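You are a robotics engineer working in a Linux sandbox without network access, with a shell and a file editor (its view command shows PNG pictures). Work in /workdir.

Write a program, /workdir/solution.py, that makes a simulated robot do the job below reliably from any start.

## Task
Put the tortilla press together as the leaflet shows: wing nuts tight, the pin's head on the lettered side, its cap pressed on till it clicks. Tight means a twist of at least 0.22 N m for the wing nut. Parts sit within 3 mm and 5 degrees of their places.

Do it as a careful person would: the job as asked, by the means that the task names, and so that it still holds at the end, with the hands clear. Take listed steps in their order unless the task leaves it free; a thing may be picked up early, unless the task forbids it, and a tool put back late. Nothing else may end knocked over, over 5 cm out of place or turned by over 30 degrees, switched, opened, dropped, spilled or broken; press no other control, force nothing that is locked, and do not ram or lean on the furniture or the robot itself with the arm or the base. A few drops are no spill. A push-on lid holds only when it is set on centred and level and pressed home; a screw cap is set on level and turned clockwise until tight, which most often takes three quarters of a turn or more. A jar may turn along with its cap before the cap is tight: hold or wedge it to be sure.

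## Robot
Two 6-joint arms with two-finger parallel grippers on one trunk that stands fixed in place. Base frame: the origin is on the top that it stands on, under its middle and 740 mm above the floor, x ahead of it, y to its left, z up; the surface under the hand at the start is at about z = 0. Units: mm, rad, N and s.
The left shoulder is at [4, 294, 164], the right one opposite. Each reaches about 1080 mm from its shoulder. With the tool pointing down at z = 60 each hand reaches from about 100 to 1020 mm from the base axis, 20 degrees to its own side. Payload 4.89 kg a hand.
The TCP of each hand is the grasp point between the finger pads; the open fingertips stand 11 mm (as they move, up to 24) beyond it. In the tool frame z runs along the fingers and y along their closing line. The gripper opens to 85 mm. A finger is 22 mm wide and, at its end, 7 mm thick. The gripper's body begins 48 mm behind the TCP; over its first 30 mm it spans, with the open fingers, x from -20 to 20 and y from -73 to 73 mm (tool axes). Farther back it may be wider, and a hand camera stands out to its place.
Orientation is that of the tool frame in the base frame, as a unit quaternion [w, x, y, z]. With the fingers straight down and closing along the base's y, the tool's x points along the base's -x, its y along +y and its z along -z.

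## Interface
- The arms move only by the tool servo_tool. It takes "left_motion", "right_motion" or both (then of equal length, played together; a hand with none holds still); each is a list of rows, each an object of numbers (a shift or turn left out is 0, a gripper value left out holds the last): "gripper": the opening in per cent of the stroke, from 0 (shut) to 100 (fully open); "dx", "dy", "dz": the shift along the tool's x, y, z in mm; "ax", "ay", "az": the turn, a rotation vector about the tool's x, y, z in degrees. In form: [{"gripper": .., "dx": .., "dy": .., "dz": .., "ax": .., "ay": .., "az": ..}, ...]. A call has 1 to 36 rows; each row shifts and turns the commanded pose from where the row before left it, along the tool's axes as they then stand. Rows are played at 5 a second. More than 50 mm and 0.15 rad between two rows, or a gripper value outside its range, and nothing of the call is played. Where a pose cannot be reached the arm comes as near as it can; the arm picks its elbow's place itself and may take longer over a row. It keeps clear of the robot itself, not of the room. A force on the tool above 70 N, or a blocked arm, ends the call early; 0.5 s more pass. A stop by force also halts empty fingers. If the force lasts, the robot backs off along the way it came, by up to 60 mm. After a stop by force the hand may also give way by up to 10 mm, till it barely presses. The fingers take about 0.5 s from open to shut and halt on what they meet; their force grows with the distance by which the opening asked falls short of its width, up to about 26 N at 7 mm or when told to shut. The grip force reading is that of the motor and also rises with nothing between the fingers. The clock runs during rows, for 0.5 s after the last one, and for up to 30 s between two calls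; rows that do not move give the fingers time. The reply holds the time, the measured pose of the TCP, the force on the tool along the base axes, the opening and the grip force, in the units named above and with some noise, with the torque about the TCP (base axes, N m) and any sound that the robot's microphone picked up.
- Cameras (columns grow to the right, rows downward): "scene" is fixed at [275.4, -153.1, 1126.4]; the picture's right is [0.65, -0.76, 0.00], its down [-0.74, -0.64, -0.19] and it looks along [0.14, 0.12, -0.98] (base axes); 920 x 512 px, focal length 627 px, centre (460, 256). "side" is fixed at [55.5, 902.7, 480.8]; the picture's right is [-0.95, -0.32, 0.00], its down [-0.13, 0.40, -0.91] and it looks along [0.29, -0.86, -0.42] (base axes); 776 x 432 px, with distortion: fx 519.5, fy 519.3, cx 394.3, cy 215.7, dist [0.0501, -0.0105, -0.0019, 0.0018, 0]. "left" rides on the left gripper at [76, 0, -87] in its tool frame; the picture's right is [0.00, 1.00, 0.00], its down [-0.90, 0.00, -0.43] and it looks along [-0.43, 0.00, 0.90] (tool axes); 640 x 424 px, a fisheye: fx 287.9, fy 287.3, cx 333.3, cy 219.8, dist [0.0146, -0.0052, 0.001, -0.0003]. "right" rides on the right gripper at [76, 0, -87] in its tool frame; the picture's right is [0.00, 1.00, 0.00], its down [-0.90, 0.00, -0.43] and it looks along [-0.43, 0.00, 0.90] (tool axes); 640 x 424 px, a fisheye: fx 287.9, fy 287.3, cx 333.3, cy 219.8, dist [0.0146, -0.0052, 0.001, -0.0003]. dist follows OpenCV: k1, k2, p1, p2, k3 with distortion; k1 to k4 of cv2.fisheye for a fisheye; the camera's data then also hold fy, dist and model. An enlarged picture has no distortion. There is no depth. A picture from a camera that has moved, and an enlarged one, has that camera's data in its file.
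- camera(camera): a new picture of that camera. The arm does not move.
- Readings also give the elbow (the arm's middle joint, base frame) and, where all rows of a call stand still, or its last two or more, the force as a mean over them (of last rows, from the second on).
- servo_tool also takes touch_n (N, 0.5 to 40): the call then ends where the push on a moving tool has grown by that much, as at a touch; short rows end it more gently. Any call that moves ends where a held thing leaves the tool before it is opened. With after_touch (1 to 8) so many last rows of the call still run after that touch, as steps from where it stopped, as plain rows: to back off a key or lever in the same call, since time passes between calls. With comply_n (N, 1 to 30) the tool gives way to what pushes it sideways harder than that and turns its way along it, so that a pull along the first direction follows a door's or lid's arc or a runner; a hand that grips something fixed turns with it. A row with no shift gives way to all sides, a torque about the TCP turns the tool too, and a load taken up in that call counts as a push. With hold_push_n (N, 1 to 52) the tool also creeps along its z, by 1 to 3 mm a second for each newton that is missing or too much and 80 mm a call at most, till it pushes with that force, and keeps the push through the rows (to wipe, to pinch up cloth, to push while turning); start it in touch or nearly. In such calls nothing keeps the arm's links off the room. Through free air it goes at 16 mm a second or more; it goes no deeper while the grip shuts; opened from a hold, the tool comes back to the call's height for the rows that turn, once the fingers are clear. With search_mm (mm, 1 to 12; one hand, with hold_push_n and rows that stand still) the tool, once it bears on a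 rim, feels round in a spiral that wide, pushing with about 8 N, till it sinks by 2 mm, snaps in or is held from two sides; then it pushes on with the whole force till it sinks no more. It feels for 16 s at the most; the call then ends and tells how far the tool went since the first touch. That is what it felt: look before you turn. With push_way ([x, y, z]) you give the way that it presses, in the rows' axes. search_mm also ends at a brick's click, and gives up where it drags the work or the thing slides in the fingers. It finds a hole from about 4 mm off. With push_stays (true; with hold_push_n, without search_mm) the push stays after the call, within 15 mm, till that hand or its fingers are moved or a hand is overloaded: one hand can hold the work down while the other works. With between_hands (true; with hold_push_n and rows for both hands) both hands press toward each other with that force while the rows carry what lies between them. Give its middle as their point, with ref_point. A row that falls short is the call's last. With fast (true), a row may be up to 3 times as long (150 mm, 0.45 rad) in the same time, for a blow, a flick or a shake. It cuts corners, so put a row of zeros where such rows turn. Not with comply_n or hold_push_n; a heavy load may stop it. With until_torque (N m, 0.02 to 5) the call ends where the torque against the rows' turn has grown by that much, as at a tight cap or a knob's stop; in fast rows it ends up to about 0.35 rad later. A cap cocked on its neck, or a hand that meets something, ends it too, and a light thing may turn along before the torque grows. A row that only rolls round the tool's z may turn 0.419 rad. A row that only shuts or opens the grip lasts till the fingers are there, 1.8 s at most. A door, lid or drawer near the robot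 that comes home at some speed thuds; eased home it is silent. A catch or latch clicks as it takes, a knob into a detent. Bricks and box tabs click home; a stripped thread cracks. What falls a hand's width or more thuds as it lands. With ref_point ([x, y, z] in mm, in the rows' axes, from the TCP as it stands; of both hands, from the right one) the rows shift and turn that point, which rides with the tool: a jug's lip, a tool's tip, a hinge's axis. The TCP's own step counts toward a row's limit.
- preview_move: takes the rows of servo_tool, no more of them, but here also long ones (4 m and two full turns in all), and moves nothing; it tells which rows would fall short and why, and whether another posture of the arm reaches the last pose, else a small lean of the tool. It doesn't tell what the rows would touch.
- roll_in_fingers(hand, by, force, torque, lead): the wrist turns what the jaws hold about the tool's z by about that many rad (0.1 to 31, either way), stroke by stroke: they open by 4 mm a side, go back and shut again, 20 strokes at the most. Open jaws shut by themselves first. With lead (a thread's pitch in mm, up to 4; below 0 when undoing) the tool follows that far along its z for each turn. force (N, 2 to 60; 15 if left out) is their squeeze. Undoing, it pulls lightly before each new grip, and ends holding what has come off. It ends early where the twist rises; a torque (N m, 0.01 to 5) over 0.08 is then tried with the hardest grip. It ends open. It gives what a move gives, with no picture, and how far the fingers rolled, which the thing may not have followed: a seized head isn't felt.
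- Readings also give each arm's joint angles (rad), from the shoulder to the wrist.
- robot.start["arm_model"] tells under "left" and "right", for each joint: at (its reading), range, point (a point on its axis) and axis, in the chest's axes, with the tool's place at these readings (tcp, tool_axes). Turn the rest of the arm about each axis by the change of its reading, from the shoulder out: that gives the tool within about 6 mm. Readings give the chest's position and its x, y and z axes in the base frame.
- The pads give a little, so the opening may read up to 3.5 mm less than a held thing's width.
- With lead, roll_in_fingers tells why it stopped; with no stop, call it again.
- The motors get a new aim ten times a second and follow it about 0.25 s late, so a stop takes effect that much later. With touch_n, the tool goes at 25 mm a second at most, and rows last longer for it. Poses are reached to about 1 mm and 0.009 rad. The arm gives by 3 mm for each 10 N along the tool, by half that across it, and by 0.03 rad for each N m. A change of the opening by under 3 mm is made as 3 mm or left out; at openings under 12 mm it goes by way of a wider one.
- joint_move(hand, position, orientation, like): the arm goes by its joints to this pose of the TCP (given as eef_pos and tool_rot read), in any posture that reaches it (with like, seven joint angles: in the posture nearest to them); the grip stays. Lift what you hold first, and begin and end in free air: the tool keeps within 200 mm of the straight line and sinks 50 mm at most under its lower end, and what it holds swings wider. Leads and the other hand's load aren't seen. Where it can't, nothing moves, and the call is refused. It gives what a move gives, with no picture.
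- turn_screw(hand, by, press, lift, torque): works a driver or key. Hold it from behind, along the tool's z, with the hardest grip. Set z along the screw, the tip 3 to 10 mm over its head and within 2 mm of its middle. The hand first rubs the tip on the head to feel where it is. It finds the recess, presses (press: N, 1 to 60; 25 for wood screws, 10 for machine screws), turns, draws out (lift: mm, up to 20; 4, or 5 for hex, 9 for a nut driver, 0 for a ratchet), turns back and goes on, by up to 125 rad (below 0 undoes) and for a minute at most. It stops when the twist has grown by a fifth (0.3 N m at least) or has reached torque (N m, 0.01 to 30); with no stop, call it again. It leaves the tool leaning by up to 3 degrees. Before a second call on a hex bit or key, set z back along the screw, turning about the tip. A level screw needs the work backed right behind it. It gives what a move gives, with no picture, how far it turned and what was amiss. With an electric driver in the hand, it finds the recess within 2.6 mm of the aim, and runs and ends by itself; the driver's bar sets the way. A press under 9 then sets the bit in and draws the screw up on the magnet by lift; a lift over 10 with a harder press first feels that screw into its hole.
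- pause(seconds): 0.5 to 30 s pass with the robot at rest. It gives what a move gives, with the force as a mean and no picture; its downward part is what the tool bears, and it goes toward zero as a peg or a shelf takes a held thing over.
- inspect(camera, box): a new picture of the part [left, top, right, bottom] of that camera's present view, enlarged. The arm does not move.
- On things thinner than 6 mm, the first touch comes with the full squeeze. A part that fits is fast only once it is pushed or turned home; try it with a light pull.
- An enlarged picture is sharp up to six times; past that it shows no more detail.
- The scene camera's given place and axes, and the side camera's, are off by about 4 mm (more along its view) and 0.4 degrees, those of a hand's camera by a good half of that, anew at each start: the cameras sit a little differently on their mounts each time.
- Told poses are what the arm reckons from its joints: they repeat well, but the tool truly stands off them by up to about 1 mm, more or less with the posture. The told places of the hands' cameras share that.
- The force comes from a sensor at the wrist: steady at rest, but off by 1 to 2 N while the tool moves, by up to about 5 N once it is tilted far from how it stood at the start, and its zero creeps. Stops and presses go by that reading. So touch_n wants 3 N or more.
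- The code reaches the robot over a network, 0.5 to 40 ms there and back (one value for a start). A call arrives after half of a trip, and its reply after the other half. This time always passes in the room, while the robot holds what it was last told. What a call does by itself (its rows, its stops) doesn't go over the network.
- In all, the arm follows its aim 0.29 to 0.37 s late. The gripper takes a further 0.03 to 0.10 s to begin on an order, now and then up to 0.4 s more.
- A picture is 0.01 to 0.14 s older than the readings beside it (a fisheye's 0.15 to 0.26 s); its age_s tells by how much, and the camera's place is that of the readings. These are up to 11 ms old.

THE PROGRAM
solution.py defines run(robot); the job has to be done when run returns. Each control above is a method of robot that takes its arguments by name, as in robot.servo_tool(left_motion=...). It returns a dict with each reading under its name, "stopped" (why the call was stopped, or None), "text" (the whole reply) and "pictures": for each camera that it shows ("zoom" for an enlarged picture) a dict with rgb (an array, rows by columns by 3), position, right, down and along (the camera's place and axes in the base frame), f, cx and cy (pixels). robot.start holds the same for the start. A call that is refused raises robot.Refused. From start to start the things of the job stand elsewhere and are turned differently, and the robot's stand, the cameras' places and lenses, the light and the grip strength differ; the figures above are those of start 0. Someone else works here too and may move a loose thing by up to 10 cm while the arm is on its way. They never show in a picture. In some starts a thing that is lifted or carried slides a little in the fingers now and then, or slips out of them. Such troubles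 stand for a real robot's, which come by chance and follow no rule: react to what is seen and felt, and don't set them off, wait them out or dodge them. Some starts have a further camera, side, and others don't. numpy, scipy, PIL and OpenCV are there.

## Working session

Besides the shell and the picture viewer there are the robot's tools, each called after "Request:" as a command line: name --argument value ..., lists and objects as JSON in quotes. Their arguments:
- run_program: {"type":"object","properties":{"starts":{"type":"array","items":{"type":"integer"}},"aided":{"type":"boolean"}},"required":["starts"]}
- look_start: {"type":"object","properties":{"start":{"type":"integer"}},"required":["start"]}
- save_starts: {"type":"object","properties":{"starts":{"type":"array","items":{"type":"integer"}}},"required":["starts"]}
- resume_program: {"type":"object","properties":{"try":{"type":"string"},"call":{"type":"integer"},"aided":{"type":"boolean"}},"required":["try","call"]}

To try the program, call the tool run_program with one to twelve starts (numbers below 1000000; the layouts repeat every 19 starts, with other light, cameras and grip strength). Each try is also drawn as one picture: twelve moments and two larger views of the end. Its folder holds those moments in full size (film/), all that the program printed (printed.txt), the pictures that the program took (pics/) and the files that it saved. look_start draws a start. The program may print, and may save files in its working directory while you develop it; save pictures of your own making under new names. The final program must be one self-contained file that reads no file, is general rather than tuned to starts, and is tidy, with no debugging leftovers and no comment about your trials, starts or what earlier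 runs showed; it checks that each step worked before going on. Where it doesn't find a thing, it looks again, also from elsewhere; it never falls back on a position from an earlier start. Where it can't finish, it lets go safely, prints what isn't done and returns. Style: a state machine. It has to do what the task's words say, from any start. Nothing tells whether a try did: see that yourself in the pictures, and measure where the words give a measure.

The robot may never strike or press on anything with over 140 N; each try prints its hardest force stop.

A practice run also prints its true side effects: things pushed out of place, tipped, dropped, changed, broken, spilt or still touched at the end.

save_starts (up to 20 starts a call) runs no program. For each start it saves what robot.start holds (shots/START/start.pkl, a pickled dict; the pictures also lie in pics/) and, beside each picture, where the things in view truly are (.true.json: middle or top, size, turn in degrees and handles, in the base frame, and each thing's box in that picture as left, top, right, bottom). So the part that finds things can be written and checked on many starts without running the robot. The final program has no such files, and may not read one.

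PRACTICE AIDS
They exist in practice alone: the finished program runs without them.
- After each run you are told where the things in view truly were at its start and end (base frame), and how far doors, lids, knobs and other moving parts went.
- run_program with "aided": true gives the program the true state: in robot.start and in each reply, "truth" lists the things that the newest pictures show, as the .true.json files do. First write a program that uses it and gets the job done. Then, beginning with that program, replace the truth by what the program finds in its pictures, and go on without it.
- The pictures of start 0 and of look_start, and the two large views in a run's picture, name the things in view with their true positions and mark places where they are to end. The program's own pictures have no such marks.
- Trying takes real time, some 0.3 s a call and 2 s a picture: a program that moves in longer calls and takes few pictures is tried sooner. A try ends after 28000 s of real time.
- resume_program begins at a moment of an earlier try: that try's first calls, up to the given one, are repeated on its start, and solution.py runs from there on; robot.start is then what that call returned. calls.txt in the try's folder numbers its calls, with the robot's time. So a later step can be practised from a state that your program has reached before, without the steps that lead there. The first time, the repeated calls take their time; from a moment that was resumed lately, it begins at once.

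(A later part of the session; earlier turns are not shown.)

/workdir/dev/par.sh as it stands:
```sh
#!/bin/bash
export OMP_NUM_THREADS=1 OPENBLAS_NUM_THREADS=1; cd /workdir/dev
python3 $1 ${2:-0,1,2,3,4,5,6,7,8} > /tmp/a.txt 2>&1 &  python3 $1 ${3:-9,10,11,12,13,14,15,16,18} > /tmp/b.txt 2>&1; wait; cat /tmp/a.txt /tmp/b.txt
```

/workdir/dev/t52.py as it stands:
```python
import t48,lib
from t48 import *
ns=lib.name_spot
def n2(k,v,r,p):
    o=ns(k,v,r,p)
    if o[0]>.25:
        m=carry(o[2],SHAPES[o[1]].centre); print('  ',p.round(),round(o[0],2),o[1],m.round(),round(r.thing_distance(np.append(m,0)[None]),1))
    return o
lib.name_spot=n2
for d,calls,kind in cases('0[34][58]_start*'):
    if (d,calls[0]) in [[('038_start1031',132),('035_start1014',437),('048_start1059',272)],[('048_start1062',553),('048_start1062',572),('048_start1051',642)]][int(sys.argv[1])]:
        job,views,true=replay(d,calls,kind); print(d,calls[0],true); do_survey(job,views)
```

```bash
cat /tmp/bash_jobs.1000/a7c1ce057e55/stdout | tail -n +9 | cut -c1-250; cd /workdir/dev; sed -i "s/\[\[('038_start1031',132).*\]\]\[int/[[('038_start1031',132),('035_start1014',437)],[('038_start1039',668),('048_start1059',284)]][int/" t52.py; ./par.sh t52.py 0 1
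```

```text
035_start1014 14 14 [('cap', [433.0, -354.0, 14.0], 15, [[436.0, -359.0, -0.0]]), ('nut', [510.0, -305.0, 5.0], 9, [[236.0, -244.0, 10.0], [512.0, -297.0, 3.0]])] 39s
038_start1028 14 14 [('cap', [532.0, -266.0, 9.0], 8, [[534.0, -265.0, 1.0]]), ('nut', [238.0, -361.0, 1.0], 11, [[237.0, -70.0, 11.0], [240.0, -358.0, 12.0]])] 38s
038_start1042 14 14 [('nut', [224.0, -53.0, 8.0], 361, [[309.0, -404.0, 8.0], [310.0, -404.0, 8.0]])] 40s
Traceback (most recent call last):
  File "/workdir/dev/t51.py", line 6, in <module>
    D=runlog(d); calls=survey_calls(d)[0]; views=[view_at(D,n) for n in calls]
                       ~~~~~~~~~~~~~~~^^^
IndexError: list index out of range
035_start1022 14 14 [('nut', [369.0, -421.0, 6.0], 6, [[212.0, -373.0, 22.0], [368.0, -422.0, 12.0]])] 33s
038_start1041 14 14 [('nut', [370.0, -418.0, 7.0], 11, [[214.0, -372.0, 22.0], [369.0, -418.0, 18.0]])] 33s
045_start1044 14 13 [('plate', [397.0, 51.0, 51.0], 999, []), ('leaflet', [631.0, 56.0, 132.0], 81, [[708.0, 81.0, 133.0]]), ('washer', [455.0, -73.0, 48.0], 120, [[221.0, -30.0, -2.0], [544.0, 3.0, 21.0]]), ('nut', [496.0, 349.0, 20.0], 8, [[211.0, 
035_start1014 437 [('nut', array([336., 198.,  60.]), 0, 105.0), ('nut', array([498., 175.,  10.]), 0, 73.0)]
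   [500. 178.   9.] 0.4 nut [502. 181.   9.] 9.4
   [484. 174.  35.] 0.28 nut [501. 189.  25.] 14.3
   [482. 158.  35.] 0.3 nut [491. 179.  27.] 5.5
   [430. -48.  35.] 0.28 nut [418. -43.  43.] 4.4
   [504. 194.   9.] 0.4 nut [503. 181.   9.] 9.1
   [482. -86.   9.] 0.42 nut [476. -84.  13.] -3.4
   [424. -86.  35.] 0.31 nut [418. -89.  35.] 2.8
   [250. 516.  19.] 0.36 nut [267. 509.  20.] 2.9
   [478. -42.  35.] 0.39 nut [470. -42.  23.] -3.0
   [252. 234.  19.] 0.3 nut [268. 234.   6.] -2.6
   [498. 162.   9.] 0.26 nut [502. 177.  18.] 16.1
   [520. 516.  19.] 0.35 nut [519. 516.  25.] 15.2
   [482. -86.   9.] 0.42 nut [476. -84.  13.] -3.4
038_start1031 132 [('block', array([ 312., -129.,   19.]), 89, 100.0)]
   [ 438. -204.   19.] 0.5 cap [ 439. -208.   14.] 3.8
   [ 440. -220.   19.] 0.52 cap [ 439. -208.   14.] 3.8
   [ 454. -208.   19.] 0.48 cap [ 439. -208.   14.] 3.7
   [ 424. -212.   19.] 0.54 cap [ 437. -208.   19.] 9.3
   [420. 212.  33.] 0.25 block [421. 189.  33.] 8.5
   [ 424. -212.   19.] 0.54 cap [ 437. -208.   19.] 9.3
038_start1039 668 [('nut', array([ 387., -110.,    6.]), 114, 179.0)]
   [ 384. -118.    9.] 0.33 nut [ 387. -114.   14.] 13.6
   [ 398. -110.    9.] 0.28 nut [ 388. -114.   10.] 10.1
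   [ 372. -106.    9.] 0.27 nut [ 384. -116.   14.] 13.6
   [ 368. -122.    9.] 0.3 nut [ 381. -114.   17.] 14.5
   [ 400. -126.    9.] 0.26 nut [ 388. -114.   10.] 10.1
   [524. 522.  19.] 0.29 nut [516. 524.  27.] 17.3
   [ 454. -110.    9.] 0.36 nut [452. -93.  13.] -3.4
   [386. -98.  33.] 0.28 nut [ 391. -109.   27.] 10.4
   [ 454. -110.    9.] 0.36 nut [452. -93.  13.] -3.4
048_start1059 284 [('washer', array([450., -68.,  49.]), 0, 73.0), ('washer', array([333., -62.,  49.]), 180, 41.0)]
   [414. -16.  44.] 0.26 washer [415. -12.  45.] 9.0
   [248. 534.  19.] 0.33 washer [256. 531.  27.] 17.4
   [ 492. -346.   19.] 0.36 washer [ 492. -345.    8.] -2.3
   [ 492. -346.   19.] 0.36 washer [ 492. -345.    8.] -2.3
```

```bash
cd /workdir && wc -l src/*.py && cat src/h_find.py
```

```text
   218 src/a_geom.py
   154 src/b_shapes.py
   233 src/c_vision.py
    87 src/d_kin.py
    87 src/e_room.py
   281 src/f_arm.py
    60 src/g_eyes.py
   318 src/h_find.py
   295 src/i_grip.py
    98 src/j_places.py
   314 src/k_skills.py
   415 src/l_job.py
  2560 total


# ---------------------------------------------------------------- finding the large things

MAP_STEP = 2.0
MAP_X, MAP_Y = np.arange(40, 700, MAP_STEP), np.arange(-700, 660, MAP_STEP)
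TEAL = np.array([-0.36, 0.04])
BOARDS = ("plate board", "fittings board")
PAPER = np.array([0.09, 0.09])
# For each: the size and middle of its top face, and the heights at which that may lie.
FACES = {
    "base": ((300, 190), (0, 0, 23), (23,)),
    "plate": ((185, 180), (-117.5, 0, 17), (27, 17)),
    "plate board": ((290, 280), (0, 0, 9), (9,)),
    "fittings board": ((220, 240), (0, 0, 9), (9,)),
    "lever": ((256, 22), (122, 0, 12), (34, 24, 29)),
}
# The degrees by which a large thing may swing round, lean and roll when it falls.
FALLS = {"plate": (range(-40, 41, 5), (0, 13, -13, 26, -26), (0, 15, -15)),
         "lever": (range(-90, 90, 3), (0, 8, -8, 16, -16, 25, -25), (0,))}


def table_edge(picture, eye, outward, across):
    """How far the wood of the table reaches outward, in a wide picture; None where no edge shows."""
    steps = np.arange(450, 850, 4.0)
    pixels = fisheye_pixels(picture, carry(inverse(eye), steps[:, None, None] * outward + across))
    strip = cv2.remap(tones(picture["rgb"], 0.7), pixels.astype(np.float32) - 0.5, None, cv2.INTER_LINEAR)
    fall = np.convolve(np.percentile(strip[..., 1], 60, axis=1), np.repeat([-0.2, 0.2], 5), "valid")
    return float(steps[fall.argmax() + 4] + 2) if fall.max() > 0.06 else None


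def on_map(view, image, height):
    """An image of this view laid out on the table's map; zero where the view has nothing."""
    pixels = view.project(np.stack(np.broadcast_arrays(MAP_X[:, None], MAP_Y, height), -1))
    return cv2.remap(image.astype(np.float32), pixels.astype(np.float32), None, cv2.INTER_LINEAR)


def open_ground(view, room, through, overhang=-20):
    """Where the view shows the table, or things of the kinds that are looked through."""
    x, y = (MAP_X[0], room.front - 12), (room.right + 20, room.right + TABLE_WIDTH + overhang)
    mask = (view.silhouette([box(x, y, (0, 25))], frame()) > view.robot_mask).astype(np.uint8)
    for thing in room.things:
        margin = 9 if thing.kind == "leaflet" else 3.5
        first = FLATS[thing.kind] if thing.kind in through else 0
        mask &= 1 - view.silhouette(thing.shape.solids[first:], thing.pose, margin)
    mask[:4], mask[-4:], mask[:, :4], mask[:, -4:] = 0, 0, 0, 0
    return mask


def blend(views, images, masks, height):
    """The mean on the map of the views' images, each where its mask holds."""
    weights = [on_map(view, mask, height)[..., None] > 0.99 for view, mask in zip(views, masks)]
    total = sum(np.atleast_3d(on_map(view, image, height)) * weight
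                for view, image, weight in zip(views, images, weights))
    return (total / np.maximum(sum(weights), 1)).astype(np.float32)


def edge_lean(view, height):
    """For each cell of the map, twice the direction across its edge, as a vector that grows with the contrast."""
    image = on_map(view, view.tones, height)
    gx, gy = cv2.Sobel(image, -1, 0, 1, scale=1 / 8), cv2.Sobel(image, -1, 1, 0, scale=1 / 8)
    xx, xy, yy = (gx * gx).sum(2), (gx * gy).sum(2), (gy * gy).sum(2)
    return np.dstack([xx - yy, 2 * xy]) / (xx + yy + 0.012 ** 2)[..., None]


def rectangles(views, masks, size, height, count):
    """The likeliest places of a level rectangle at this height: (x, y, yaw), best first."""
    weights = [on_map(view, mask, height)[..., None] > 0.99 for view, mask in zip(views, masks)]
    lean = sum(edge_lean(view, height) * weight for view, weight in zip(views, weights)) / np.maximum(sum(weights), 1)
    lean = cv2.GaussianBlur(lean.astype(np.float32), (0, 0), 0.8)
    cells = np.array(lean.shape[:2])
    length, width = (round(edge / MAP_STEP / 2) for edge in size)
    found = []
    for yaw in np.arange(0, 180, 2.0):
        axes = turn(Z, yaw)[:2, :2]
        extent = (np.abs(axes.T) @ cells).astype(int)
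        origin = cells / 2 - axes @ extent / 2
        turned = cv2.warpAffine(lean @ turn(Z, 2 * yaw)[:2, 0].astype(np.float32),
                                np.column_stack([axes[::-1, ::-1], origin[::-1]]), tuple(extent[::-1]),
                                flags=cv2.INTER_LINEAR | cv2.WARP_INVERSE_MAP)
        ends = cv2.blur(np.maximum(turned, 0), (2 * width + 1, 1))
        sides = cv2.blur(np.maximum(-turned, 0), (1, 2 * length + 1))
        score = sum(np.roll(np.sqrt(np.abs(edge)), side * step, axis) for side in SIDES
                    for edge, step, axis in ((ends, length, 0), (sides, width, 1)))
        for _ in range(3):
            best, cell = cv2.minMaxLoc(score)[1::2]
            cv2.circle(score, cell, 5, 0, -1)
            found.append((best, *((origin + axes @ cell[::-1]) * MAP_STEP + (MAP_X[0], MAP_Y[0])), yaw))
    places = []
    for _, x, y, yaw in sorted(found, reverse=True):
        if all(np.hypot(x - a, y - b) > 9 or abs((yaw - c + 90) % 180 - 90) > 5 for a, b, c in places):
            places.append((x, y, yaw))
    return places[:count]


def colour_fit(kind, pose, views):
    """How well the colours suit: the boards are teal up to their edges, the parts are wooden."""
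    size, middle, _ = FACES[kind]

    def shares(grow):
        corners = np.array([(1, 1), (-1, 1), (-1, -1), (1, -1), (1, 1)]) * (np.divide(size, 2) + grow)
        ring = np.vstack([np.linspace(a, b, 15) for a, b in zip(corners, corners[1:])])
        seen = np.vstack([view.colours(carry(pose, lift_outline(ring, 2, 1) + middle)) for view in views])
        return np.sum([seen[:, 1] < -0.1, seen[:, 1] + seen[:, 2] > 0.27], 1) / (len(seen) + 1)

    teal, wooden = shares(-7)
    return teal * (1 - shares(8)[0]) if kind in BOARDS else wooden


def fit_large(kind, pose, views, reaches=(6, 4, 2.5, 1.5), thing=None, fallen=False):
    shape = SHAPES[kind]
    spread = ((8, 8, 8, 5, 5, 4) if fallen else (8, 8, 0.3, 2, 0.3, 4) if kind == "lever"
              else (8, 8, 0.01 if kind in BOARDS else 0.3, 0.02, 0.02, 4))
    return refine([(shape, view) for view in views], pose, pose @ shift(*shape.centre), spread, reaches, thing)


def show_room(views, room):
    for view in views:
        view.mind(room.things)


def still_there(thing, views, least):
    pose = fit_large(thing.kind, thing.pose, views, thing=thing)
    return gap(pose, thing.pose)[0] < 8 and support(thing.shape, pose, views, thing, 1.5) > least


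def allowed(kind, point, ruled_out):
    """Ruled out are pairs of a kind and a point where a close look did not bear it out."""
    return all(kind != other or np.linalg.norm((point - spot)[:2]) > 20 for other, spot in ruled_out)


def best_large(kind, poses, views):
    """Of these poses of a large thing, the one that the pictures bear out best: (merit, pose)."""
    fits = [(support(SHAPES[kind], pose, views, slack=1.5) * colour_fit(kind, pose, views), pose) for pose in poses]
    return max(fits, key=lambda fit: fit[0], default=(0.0, None))


def find_flat(kind, views, room, ruled_out):
    """The best pose of a large thing with a flat top that lies level: (merit, pose)."""
    size, middle, heights = FACES[kind]
    show_room(views, room)
    masks = [open_ground(view, room, BOARDS, 40) for view in views]
    poses, loose = [], [thing for thing in room.things if thing.kind not in BOARDS]
    for height in heights:
        for x, y, yaw in rectangles(views, masks, size, height, 5):
            if allowed(kind, np.array([x, y, 0]), ruled_out) and not (kind in BOARDS and room.height((x, y), loose)):
                poses += [fit_large(kind, shift(x, y, height) @ flip @ turn(Z, yaw) @ shift(*np.negative(middle)), views)
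                          for flip in spins(Z, 90 if abs(size[0] - size[1]) <= 10 else 180)]
    return best_large(kind, poses, views)


def find_fallen(lost, views, room, ruled_out):
    """The best pose of a large thing that fell: aslant or on the press near there, else level: (merit, pose)."""
    shape, yaw, poses = lost.shape, heading(lost.pose[:3, 0]), []
    lies = [turn(Z, yaw + swing) @ turn(Y, lean) @ turn(X, roll) @ shift(*-shape.centre)
            for swing, lean, roll in product(*FALLS[lost.kind])]
    show_room(views, room)
    for height in range(15, 115, 16):
        placed = [moved(lie, (*lost.middle[:2], height)) for lie in lies]
        poses += [fit_large(lost.kind, pose, views, (9, 6, 4, 2.5, 1.5), fallen=True)
                  for pose in slide(shape, placed, views, (120, 120, 0), grid=3)[:6]]
    poses = [pose for pose in poses
             if room.depth(middle := carry(pose, shape.centre)) < 0 and allowed(lost.kind, middle, ruled_out)]
    return max(best_large(lost.kind, poses, views), find_flat(lost.kind, views, room, ruled_out), key=lambda fit: fit[0])


def find_leaflet(views, room):
    """The leaflet's pose from the edge where its paper meets the table, and how well that shows."""
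    show_room(views, room)
    colours = blend(views, [view.tones[..., 1:] for view in views],
                    [open_ground(view, room, BOARDS) for view in views], 3)
    teal = colours[colours[..., 0] < -0.2]
    cast = np.median(teal, 0) - TEAL if len(teal) > 500 else 0
    paper = (np.linalg.norm(colours - cast - PAPER, axis=2) < 0.1) & colours.any(2)
    paper = cv2.morphologyEx(paper.astype(np.uint8), cv2.MORPH_OPEN, np.ones((3, 3), np.uint8))
    count, labels, stats, _ = cv2.connectedComponentsWithStats(
        cv2.morphologyEx(paper, cv2.MORPH_CLOSE, np.ones((7, 7), np.uint8)))
    if count < 2:
        return 0.0, frame()
    cells = np.argwhere(labels == 1 + stats[1:, cv2.CC_STAT_AREA].argmax()) * MAP_STEP + (MAP_X[0], MAP_Y[0])
    fits = []
    for yaw in np.arange(-40, 41, 2.0):
        local = cells @ turn(Z, yaw)[:2, :2]
        foot = np.percentile(local[:, 0], 1)
        along = local[local[:, 0] < foot + 12, 1]
        fits.append((len(along), turn(Z, yaw) @ shift(foot, np.mean(np.percentile(along, (1, 99))))))
    pose = fit_large("leaflet", max(fits, key=lambda fit: fit[0])[1], views, (12, 8, 5, 3, 2))
    return support(SHAPES["leaflet"], pose, views, slack=3), pose


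# ---------------------------------------------------------------- finding the small things

WANTED = {"block": 2, "washer": 2, "nut": 2, "pin": 1, "cap": 1}
HOLDERS = [("washer", (-60, 20, 19)), ("washer", (0, 20, 19)), ("pin", (65, 11, 21))]
LEAST_MERIT, PLAIN_MERIT = 0.3, 0.56
# The share of its edges that a close picture of a thing shows at the least.
SURE = {"block": 0.7, "washer": 0.75, "nut": 0.58, "pin": 0.58, "cap": 0.65, "plate": 0.5, "lever": 0.6}
# The ways a thing may lie, as (roll, pitch, step of the yaw, range of the yaw); the usual ones first.
LIES = {
    "block": ([(0, 0, 8, 360), (90, 0, 8, 360), (-90, 0, 8, 360), (180, 0, 8, 360)],
              [(roll, pitch, 8, 360) for roll in (0, 90, -90) for pitch in (15, -15)]
              + [(roll, 0, 8, 360) for roll in (25, -25)] + [(0, 90, 12, 360), (0, -90, 12, 360)]),
    "washer": ([(0, 0, 360, 360)], [(25, 0, 45, 360), (50, 0, 30, 360), (70, 0, 20, 360), (90, 0, 8, 180)]),
    "nut": ([(0, 0, 10, 180), (114, 0, 10, 360)],
            [(roll, pitch, 12, 360) for roll, pitch in ((0, 22), (0, 50), (25, 0), (55, 0), (85, 0), (145, 0),
                                                        (180, 0), (110, 22), (110, -22), (30, 30), (-30, 30))]),
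    "pin": ([(90, 0, 3, 360), (96, 0, 3, 360)], [(80, 0, 3, 360), (104, 0, 3, 360), (0, 0, 360, 360)]),
    "cap": ([(0, 0, 360, 360), (180, 0, 360, 360), (90, 0, 15, 360)], [(35, 0, 30, 360), (65, 0, 20, 360),
                                                                      (115, 0, 20, 360), (145, 0, 30, 360)]),
}


# All the ways, more coarsely, for a thing that has fallen onto others.
TUMBLES = {"block": list(product(range(0, 360, 20), range(-60, 61, 20), [20], [360])),
           "nut": list(product(range(0, 181, 20), range(-80, 81, 20), [20], [360])),
           "washer": list(product(range(0, 91, 15), [0], [20], [360])),
           "pin": list(product(range(55, 140, 7), [0], [5], [360])),
           "cap": list(product(range(0, 181, 20), [0], [20], [360]))}


def strange_edges(view, room):
    """The edges in each direction that no known thing accounts for, and where the view can tell."""
    mask = open_ground(view, room, FLATS)
    contrast = view.edges[0] * mask
    return view.strength(contrast) * contrast / (contrast + 0.04), mask


def strange_spots(views, room):
    """The map of places where unaccounted edges cross, as they do all round a small part."""
    crossings, masks = [], []
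    for view in views:
        edges, mask = strange_edges(view, room)
        gathered = np.array([cv2.GaussianBlur(image, (0, 0), 6 * view.focal / view.pose[2, 3]) for image in edges])
        crossings.append(np.minimum(gathered, np.roll(gathered, DIRECTIONS // 2, 0)).mean(0))
        masks.append(cv2.dilate(mask, np.ones((17, 17), np.uint8)))
    heights = np.full((len(MAP_X), len(MAP_Y)), 14.0)
    for floor in sorted(room.floors(), key=lambda floor: floor[0, 2]):
        cells = np.round((floor[:, :2] - (MAP_X[0], MAP_Y[0])) / MAP_STEP).astype(np.int32)
        cv2.fillConvexPoly(heights, cells[:, ::-1].copy(), floor[0, 2] + 7)
    return blend(views, crossings, masks, heights)[..., 0]


def fit_small(kind, pose, views, reaches, thing=None, spread=(3, 3, 3, 10, 10, 10)):
    shape = SHAPES[kind]
    return refine([(shape, view) for view in views], pose, frame(carry(pose, shape.centre)), spread, reaches, thing)


def identify(kind, lies, views, point, reach, grid, thing=None, tries=5):
    """Fits of a small thing that lies within reach of the point: (support, pose), best first."""
    shape = SHAPES[kind]
    poses = [moved(turn(Z, yaw) @ turn(Y, pitch) @ turn(X, roll) @ shift(*-shape.centre), point)
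             for roll, pitch, step, whole in lies for yaw in range(0, whole, step)]
    fits = [fit_small(kind, pose, views, grid * np.array([2.5, 1.8, 1.2, 0.8]), thing)
            for pose in slide(shape, poses, views, reach, thing, grid)[:tries]]
    return sorted(((support(shape, pose, views, thing, 0.45 * grid), pose) for pose in fits), key=lambda fit: -fit[0])


def redness(kind, pose, views):
    corners = SHAPES[kind].solids[0].corners
    points = carry(pose, (corners + corners.mean(0)) / 2)
    seen = np.vstack([view.colours(points) for view in views])
    return float(np.median(seen[:, 1])) if len(seen) else 0.0


def name_spot(kinds, views, room, point):
    """The kind of thing that best accounts for the edges at a point: (merit, kind, pose)."""
    views = [view for view in views if view.contains(view.project(point))]
    show_room(views, room)
    strange = [strange_edges(view, room)[0].max(0) * view.silhouette([lathe([(20, -1), (20, 1)])], frame(point))
               for view in views]
    options = []
    for kind in kinds:
        shape = SHAPES[kind]
        for share, pose in identify(kind, LIES[kind][0], views, point, (shape.radius, shape.radius, 8), 1.6, tries=3):
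            inside = sum(np.sum(edges * view.silhouette(shape.solids, pose, 2.5)) for edges, view in zip(strange, views))
            covered = inside / (1e-6 + sum(np.sum(edges) for edges in strange))
            red = redness(kind, pose, views)
            suits = red > 0.6 if kind == "cap" else 0.15 < red < 1.0 if kind == "block" else red < 0.6
            buried = room.depth(carry(pose, shape.centre)) > 4
            options.append((share * covered ** 0.5 * (1 if suits else 0.4) * (0.6 if buried else 1), kind, pose))
    return max(options, key=lambda option: option[0], default=(0.0, None, None))


def missing_small(room):
    return [kind for kind, count in WANTED.items() if len(room.all(kind)) < count]


def find_small(views, room, ruled_out):
    """Add the small things that the room lacks: those on their holders, then the plain finds, then the doubtful."""
    def kinds_at(point):
        return [kind for kind in missing_small(room) if allowed(kind, point, ruled_out)]

    def add_find(point, least):
        merit, kind, pose = name_spot(kinds_at(point), views, room, point)
        if merit > least:
            room.things.append(Thing(kind, pose))
        return merit

    board = room.first("fittings board")
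    show_room(views, room)
    for kind, holder in HOLDERS if board else ():
        point = carry(board.pose, holder)
        if kind in kinds_at(point) and all(np.linalg.norm(thing.middle - point) > 12 for thing in room.all(kind)):
            share, pose = identify(kind, LIES[kind][0], views, point, (8, 8, 3), 1.6, tries=3)[0]
            if share > 0.75 * SURE[kind]:
                room.things.append(Thing(kind, pose))
    tried = []
    while missing_small(room) and len(tried) < 20:
        spots = strange_spots(views, room)
        for _, cell, _ in tried:
            cv2.circle(spots, cell, 8, 0, -1)
        cell = cv2.minMaxLoc(spots)[3]
        point = np.array([MAP_X[cell[1]], MAP_Y[cell[0]], 0])
        point[2] = room.height(point) + 9
        tried.append((add_find(point, PLAIN_MERIT), cell, point))
    for merit, _, point in sorted(tried, key=lambda spot: -spot[0]):
        if LEAST_MERIT < merit <= PLAIN_MERIT:
            add_find(point, LEAST_MERIT)
```

```bash
cd /workdir && cat src/l_job.py
```

```text
# ---------------------------------------------------------------- the job

PARKED = {"left": upright((346, 420, 450)), "right": upright((346, -380, 450))}
STATIONS = {"right": (-200, 0, -380), "left": (220, 420)}
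STATION_SHIFTS = ((0, 0, 0), (50, 75, 0), (-40, -70, -30))
STRAIGHT_DOWN = (203, 0, 463, 258)
FIXTURES = ("base", "leaflet", *BOARDS)
LARGE = ("base", "plate", *BOARDS, "leaflet", "lever")
LARGE_MERIT = 0.35
PLACE_MM, PLACE_DEGREES = 2.8, 4.8
MOST_SETBACKS, MOST_MISSES, MOST_STAGINGS = 12, 3, 8


class Job:
    """The state machine. Each state is a method that returns the next one, or None at the end."""

    def __init__(self, robot):
        self.robot, self.room = robot, Room()
        self.arms = [Arm(robot, name, self.room) for name in PARKED]
        self.arms[0].partner, self.arms[1].partner = self.arms[::-1]
        self.places = press_places()
        self.place = self.thing = self.plan = self.twin = self.lost = None
        self.sights, self.ruled_out, self.strikes = [], [], Counter()
        self.ready = self.staging = False
        self.surveys = self.setbacks = self.misses = self.stagings = 0

    def run(self):
        state = self.get_ready
        while state:
            try:
                state = state()
            except (Trouble, self.robot.Refused) as trouble:
                print(f"setback: {trouble}")
                self.setbacks += 1
                if self.plan:
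                    self.strikes[self.plan.arm, self.plan.grip] += 1 if isinstance(trouble, Mishap) else 2
                state = (self.recover if self.setbacks <= MOST_SETBACKS
                         else self.give_up if self.setbacks == MOST_SETBACKS + 1 else self.report)

    # What the states share

    @property
    def base(self):
        return self.room.first("base")

    @property
    def way(self):
        return self.base.pose[:3, :3] @ self.place.way

    @property
    def placed(self):
        return [place.thing for place in self.places if place.thing]

    def goal(self, back):
        """The tool pose that has the load so far back from its place, along its way in."""
        return moved(self.base.pose @ self.place.pose @ self.twin @ inverse(self.plan.arm.hold), -back * self.way)

    def move_base(self, pose):
        change = pose @ inverse(self.base.pose)
        for thing in self.placed + [self.base]:
            thing.pose = change @ thing.pose

    def park(self, arm):
        pose = arm.free_near(PARKED[arm.name])
        if gap(arm.pose, pose)[0] > 10:
            arm.travel(pose)

    def use(self, arm):
        self.park(arm.partner)
        return arm

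    def arm_near(self, thing):
        for arm in sorted(self.arms, key=lambda arm: np.linalg.norm(arm.linkage.foot[:2] - thing.middle[:2])):
            if viewpoint(self.use(arm), thing.middle, 160, Z, 0, arm.joints, thing) is not None:
                return arm
        raise Trouble(f"neither hand has a sight of the {thing.kind}")

    def holds(self, thing):
        """The pairs of an arm and a grip for the thing, less those that have led to a trouble or two mishaps."""
        return [hold for hold in product(self.arms, GRIPS[thing.kind]) if self.strikes[hold] < 2]

    def neighbours(self, thing, distance):
        return [other for other in self.room.things if other.kind in WANTED and other not in (thing, *self.placed)
                and thing.shape.distance(carry(inverse(thing.pose), [other.middle]), other.shape.radius) < distance]

    def overview(self):
        """Pictures of the whole table from above. A further survey looks from other spots."""
        shifts, views = islice(cycle(STATION_SHIFTS if self.surveys else STATION_SHIFTS[:1]), self.surveys, None), []
        for arm in self.arms[::-1]:
            self.use(arm).open()
            for y in STATIONS[arm.name]:
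                arm.travel(arm.free_near(moved(upright((346, y, 450)), next(shifts))))
                views.append(arm.picture(STRAIGHT_DOWN))
        self.surveys += 1
        return views

    def update_large(self, kind, views):
        """Keep a large thing that is still where it was; else seek it, unless it has fallen."""
        room, known = self.room, self.room.first(kind)
        if known in self.placed or (known and allowed(kind, known.middle, self.ruled_out)
                                    and still_there(known, views, LARGE_MERIT)):
            return
        room.things[:] = [thing for thing in room.things if thing is not known]
        if self.lost and self.lost.kind == kind:
            return
        merit, pose = find_leaflet(views, room) if kind == "leaflet" else find_flat(kind, views, room, self.ruled_out)
        if known and kind in FIXTURES:
            room.things.append(known)
            if merit > LARGE_MERIT and kind == "base":
                self.move_base(pose)
            elif merit > LARGE_MERIT:
                known.pose = pose
        elif merit > LARGE_MERIT:
            room.things.append(Thing(kind, pose))

    def take_sights(self, arm, near):
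        """Look at the landmark of the place from two sides."""
        self.sights = []
        for point in carry(self.base.pose, self.place.sights):
            if abs(self.way[2]) > 0.5:
                self.sights += look_twice(arm, point, 90, near)
            else:
                self.sights += [look(arm, point, 90, Z - slope * self.way, near=near) for slope in (0.15, 1.0)]

    def relocate_base(self, views):
        pose = locate_base(self.base, self.place, views)
        if pose is None:
            raise Trouble("the base is not where it was seen")
        self.move_base(pose)

    def goals(self, place):
        return [self.base.pose @ place.pose @ twin for twin in place.twins]

    def suit_hold(self, arm):
        """Where the load has slid in the fingers, choose anew how the hand stands at the place."""
        plan, kind = self.plan, self.thing.kind
        distance, degrees = gap(inverse(plan.put.part) @ plan.put.tool @ arm.hold, frame())
        if distance > 1.5 or degrees > 2.5:
            grip = Grip(inverse(arm.hold), plan.grip.point, plan.grip.width, 0.0)
            worth_retaking = kind == "washer" and degrees > 6 and self.setbacks < 2
            stance = fit_for_placing(kind, grip) and not worth_retaking and best_stance(
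                arm, grip, self.goals(self.place), rate_placing(self.place, self.room, self.thing), 60)
            if not stance:
                raise Mishap(f"the {kind} has slid too far in the fingers")
            plan.put, self.twin = stance, inverse(self.base.pose @ self.place.pose) @ stance.part

    def count_miss(self):
        self.misses += 1
        if self.misses >= MOST_MISSES:
            raise Trouble(f"the {self.place.name} does not go in")

    def sits_right(self, pose):
        distance, degrees = misplacement(self.place, self.base, pose)
        return distance < PLACE_MM and degrees < PLACE_DEGREES

    # Finding the things

    def get_ready(self):
        left, right = self.arms
        self.room.things[:] = [Thing("unseen", frame())]
        reach = beads(np.vstack([left.body(), right.body()]))
        self.park(left)
        right.travel(upright((346, STATIONS["right"][0], 450)))
        for arm in self.arms:
            if calibrate(arm) < 0.5:
                arm.travel(arm.free_near(moved(arm.pose, STATION_SHIFTS[2])))
                calibrate(arm)
        picture = self.robot.camera(camera="right")["pictures"]["right"]
        # Where the table shows no edge, a wall may stand just beyond the room that the arms took up.
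        self.room.right = -(table_edge(picture, right.eye(), -Y, np.arange(200, 660, 8.0)[:, None] * X)
                            or np.max(reach[:, 3] - reach[:, 1]) + 60)
        self.room.front = (table_edge(picture, right.eye(), X, np.arange(-560, -240, 6.0)[:, None] * Y)
                           or np.max(reach[:, 3] + reach[:, 0]) + 30)
        self.ready = True
        return self.survey

    def survey(self):
        room, views = self.room, self.overview()
        small = [thing for thing in room.things if thing.kind in WANTED and thing not in self.placed + [self.thing]]
        room.things[:] = [thing for thing in room.things if thing in self.placed or thing.kind in LARGE]
        for kind in LARGE:
            self.update_large(kind, views)
        show_room(views, room)
        room.things += [Thing(thing.kind, thing.pose) for thing in small
                        if still_there(thing, views, 0.75 * SURE[thing.kind])]
        for view in views:
            view.discount(room.things)
        if self.lost and self.lost.kind in LARGE and not room.first(self.lost.kind):
            merit, pose = find_fallen(self.lost, views, room, self.ruled_out)
            if merit > LARGE_MERIT:
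                room.things.append(Thing(self.lost.kind, pose))
        find_small(views, room, self.ruled_out)
        if self.surveys < len(STATION_SHIFTS) and not all(map(room.first, FIXTURES)):
            return self.survey
        return self.choose

    # Bringing a part to the press

    def choose(self):
        self.plan = None
        self.place = next((place for place in self.places if not place.thing), None)
        if self.place is None:
            return self.finish
        loose = [thing for thing in self.room.all(self.place.kind) if thing not in self.placed]
        if not loose or not self.base:
            self.ruled_out.clear()
            raise Trouble(f"the {self.place.kind if self.base else 'base'} was not found")
        loose = [thing for thing in loose if self.room.height(thing.middle, [thing]) > BASE_TOP - 5] or loose
        self.thing = loose[self.setbacks // 2 % len(loose)]
        return self.inspect

    def inspect(self):
        thing = self.thing
        self.ruled_out.append((thing.kind, thing.middle))
        arm = self.arm_near(thing)
        arm.open()
        if examine(arm, thing) < SURE[thing.kind]:
            raise Trouble(f"a close look does not show the {thing.kind}")
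        self.ruled_out.pop()
        if thing.kind not in ("nut", "cap") and self.sits_right(thing.pose):
            return self.tick_off
        for other in self.neighbours(thing, 25) if thing.kind in WANTED else []:
            if not other.examined:
                examine(arm, other)
        return self.make_plan

    def make_plan(self):
        """Plan the part's way to its place; failing that, to a handier spot, or a neighbour's out of the way."""
        for arm in self.arms:
            self.park(arm)
        thing, place = self.thing, self.place
        self.plan = plan_move(thing, [hold for hold in self.holds(thing) if fit_for_placing(thing.kind, hold[1])],
                              lies_of(thing), rate_taking, self.goals(place), rate_placing(place, self.room, thing))
        self.staging = self.plan is None
        if not self.staging:
            return self.sight_place
        self.stagings += 1
        for other in [thing] + self.neighbours(thing, 40) if self.stagings <= MOST_STAGINGS else []:
            self.plan = plan_rest(self.arms, self.holds(other), other)
            if self.plan:
                self.thing = other
                return self.pick
        return self.draw_out

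    def draw_out(self):
        self.strikes.clear()
        way = self.thing.kind in WANTED and self.stagings <= MOST_STAGINGS and plan_drag(self.arms, self.thing)
        if not way:
            raise Trouble(f"no way to take the {self.thing.kind}")
        drag(self.thing, *way)
        return self.choose

    def sight_place(self):
        arm = self.plan.arm
        self.twin = inverse(self.base.pose @ self.place.pose) @ self.plan.put.part
        arm.open()
        self.take_sights(arm, arm.linkage.solve(self.plan.put.tool))
        self.relocate_base(self.sights)
        return self.pick

    def pick(self):
        take(self.plan.arm, self.thing, self.plan.grip, self.plan.take)
        if self.staging:
            return self.stage
        self.misses, self.plan.arm.clicked = 0, False
        self.suit_hold(self.plan.arm)
        return self.align

    def stage(self):
        set_down(self.plan.arm, self.plan.put)
        self.strikes.clear()
        return self.choose

    def align(self):
        arm, place = self.plan.arm, self.place
        arm.travel(self.goal(place.entry + place.hover))
        measure_hold(arm, self.plan.grip)
        self.suit_hold(arm)
        if gap(arm.pose, self.goal(place.entry + place.hover))[1] > 6:
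            self.count_miss()
            return self.align
        views = [arm.zoom(point, 50) for point in carry(self.base.pose, place.sights)]
        self.relocate_base(self.sights + views)
        return self.back_pin if place.kind == "cap" else self.insert

    def back_pin(self):
        arm = self.plan.arm
        tool = backing(arm.partner, self.room.first("pin"), [self.goal(-5), arm.pose])[1]
        if tool is None:
            raise Trouble("the other hand has no room to back the pin")
        arm.partner.shut()
        arm.partner.travel(moved(tool, 12 * self.way))
        arm.partner.tare()
        if abs(lower(arm.partner, tool, -self.way, 3.5, 8)) > 7:
            raise Trouble("the other hand did not meet the pin's head")
        return self.insert

    def insert(self):
        arm, place = self.plan.arm, self.place
        arm.settle(self.goal(place.entry + 3), carry(arm.hold, place.key), self.way)
        arm.tare()
        short = lower(arm, self.goal(0), self.way, 4 if place.kind in ("washer", "nut", "cap") else 7, 1.5)
        if short > place.slack and place.kind not in ("plate", "lever"):
            short = feel_round(arm, self.goal(0), self.way)
        if short > place.slack and not (place.kind == "cap" and arm.clicked):
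            return self.back_out
        return {"nut": self.screw, "cap": self.press}.get(place.kind, self.let_go)

    def back_out(self):
        arm, place = self.plan.arm, self.place
        arm.glide(moved(arm.pose, self.way * shortfall(arm, self.goal(place.entry + place.hover), self.way)), 5)
        if place.kind == "cap":
            arm.partner.glide(moved(arm.partner.pose, 12 * self.way), 4)
        self.count_miss()
        if self.thing.kind in WANTED:
            self.take_sights(self.use(arm), arm.joints)
            self.relocate_base(self.sights)
        return self.align

    def screw(self):
        arm, seat = self.plan.arm, (self.base.pose @ self.place.pose)[:3, 3]
        if not start_thread(arm):
            return self.back_out
        tight = screw_down(arm, seat)
        self.thing.pose = frame(seat) @ turn(Z, heading(arm.pose[:3, 0]))
        release(arm, STROKE_OPENING)
        return self.tick_off if tight else self.finish

    def press(self):
        arm = self.plan.arm
        if not press_together(arm, self.goal(0), self.way):
            return self.back_out
        arm.load = None
        arm.open(self.plan.put.opening)
        # The pin has some play along its axis: slide its head home.
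        arm.partner.feel(-4 * self.way, 3.5, 1.0)
        arm.partner.glide(moved(arm.partner.pose, 12 * self.way), 4)
        return self.let_go

    def let_go(self):
        release(self.plan.arm, self.plan.put.opening)
        self.thing.pose = self.base.pose @ self.place.pose @ self.twin
        return self.verify

    def verify(self):
        arm, place, thing = self.use(self.plan.arm), self.place, self.thing
        arm.open()
        self.take_sights(arm, arm.joints)
        pose = locate_base(self.base, place, self.sights)
        if pose is not None:
            self.move_base(pose)
        thing.pose = self.base.pose @ place.pose @ self.twin
        share, pose = best_fit(thing, [thing.pose], self.sights, (3, 3, 0), (3, 3, 0.7, 1, 1, 5))
        if share > SURE[thing.kind] - 0.1 and self.sits_right(pose):
            thing.pose = pose
            return self.tick_off
        if examine(arm, thing) < SURE[thing.kind]:
            raise Trouble(f"the {place.name} is not at its place")
        if self.sits_right(thing.pose):
            return self.tick_off
        self.setbacks += 1
        return self.make_plan if self.setbacks < MOST_SETBACKS and place.kind not in ("pin", "cap") else self.finish

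    def tick_off(self):
        self.place.thing = self.thing
        self.setbacks = self.stagings = 0
        self.ruled_out, self.strikes, self.lost = [], Counter(), None
        return self.choose

    # Ending a step that went wrong, and the job

    def recover(self):
        """Draw an empty hand away from the things, and put back what a hand holds."""
        for arm in sorted(self.arms, key=lambda arm: bool(arm.load)):
            if arm.load:
                set_down(self.use(arm), self.plan.take)
            elif self.room.thing_distance(arm.hand(arm.pose)) < MARGINS[3]:
                release(arm)
        if self.setbacks >= MOST_SETBACKS:
            return self.finish
        if self.plan and self.thing not in self.room.things:
            self.lost = Thing(self.thing.kind, self.thing.pose)
            # What slipped out over its place may have fallen into it.
            over = gap(self.thing.pose, self.base.pose @ self.place.pose)[0] < 70
            if over and not self.staging and self.place.kind != "cap":
                self.room.things.append(self.thing)
                return self.verify
        return self.survey if self.ready else self.get_ready

    def give_up(self):
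        """Set down what a hand holds right where it is."""
        for arm in self.arms:
            if arm.load:
                lowest = carry(arm.load.pose, arm.load.shape.corners)[:, 2].min()
                lower(arm, moved(arm.pose, -lowest * Z), -Z, 3.5, 2.0)
                release(arm)
        return self.finish

    def finish(self):
        self.setbacks = max(self.setbacks, MOST_SETBACKS)
        for arm in self.arms:
            self.park(arm)
        return self.report

    def report(self):
        for place in self.places:
            if not place.thing:
                print(f"not done: the {place.name}")
        return None


def run(robot):
    Job(robot).run()
```

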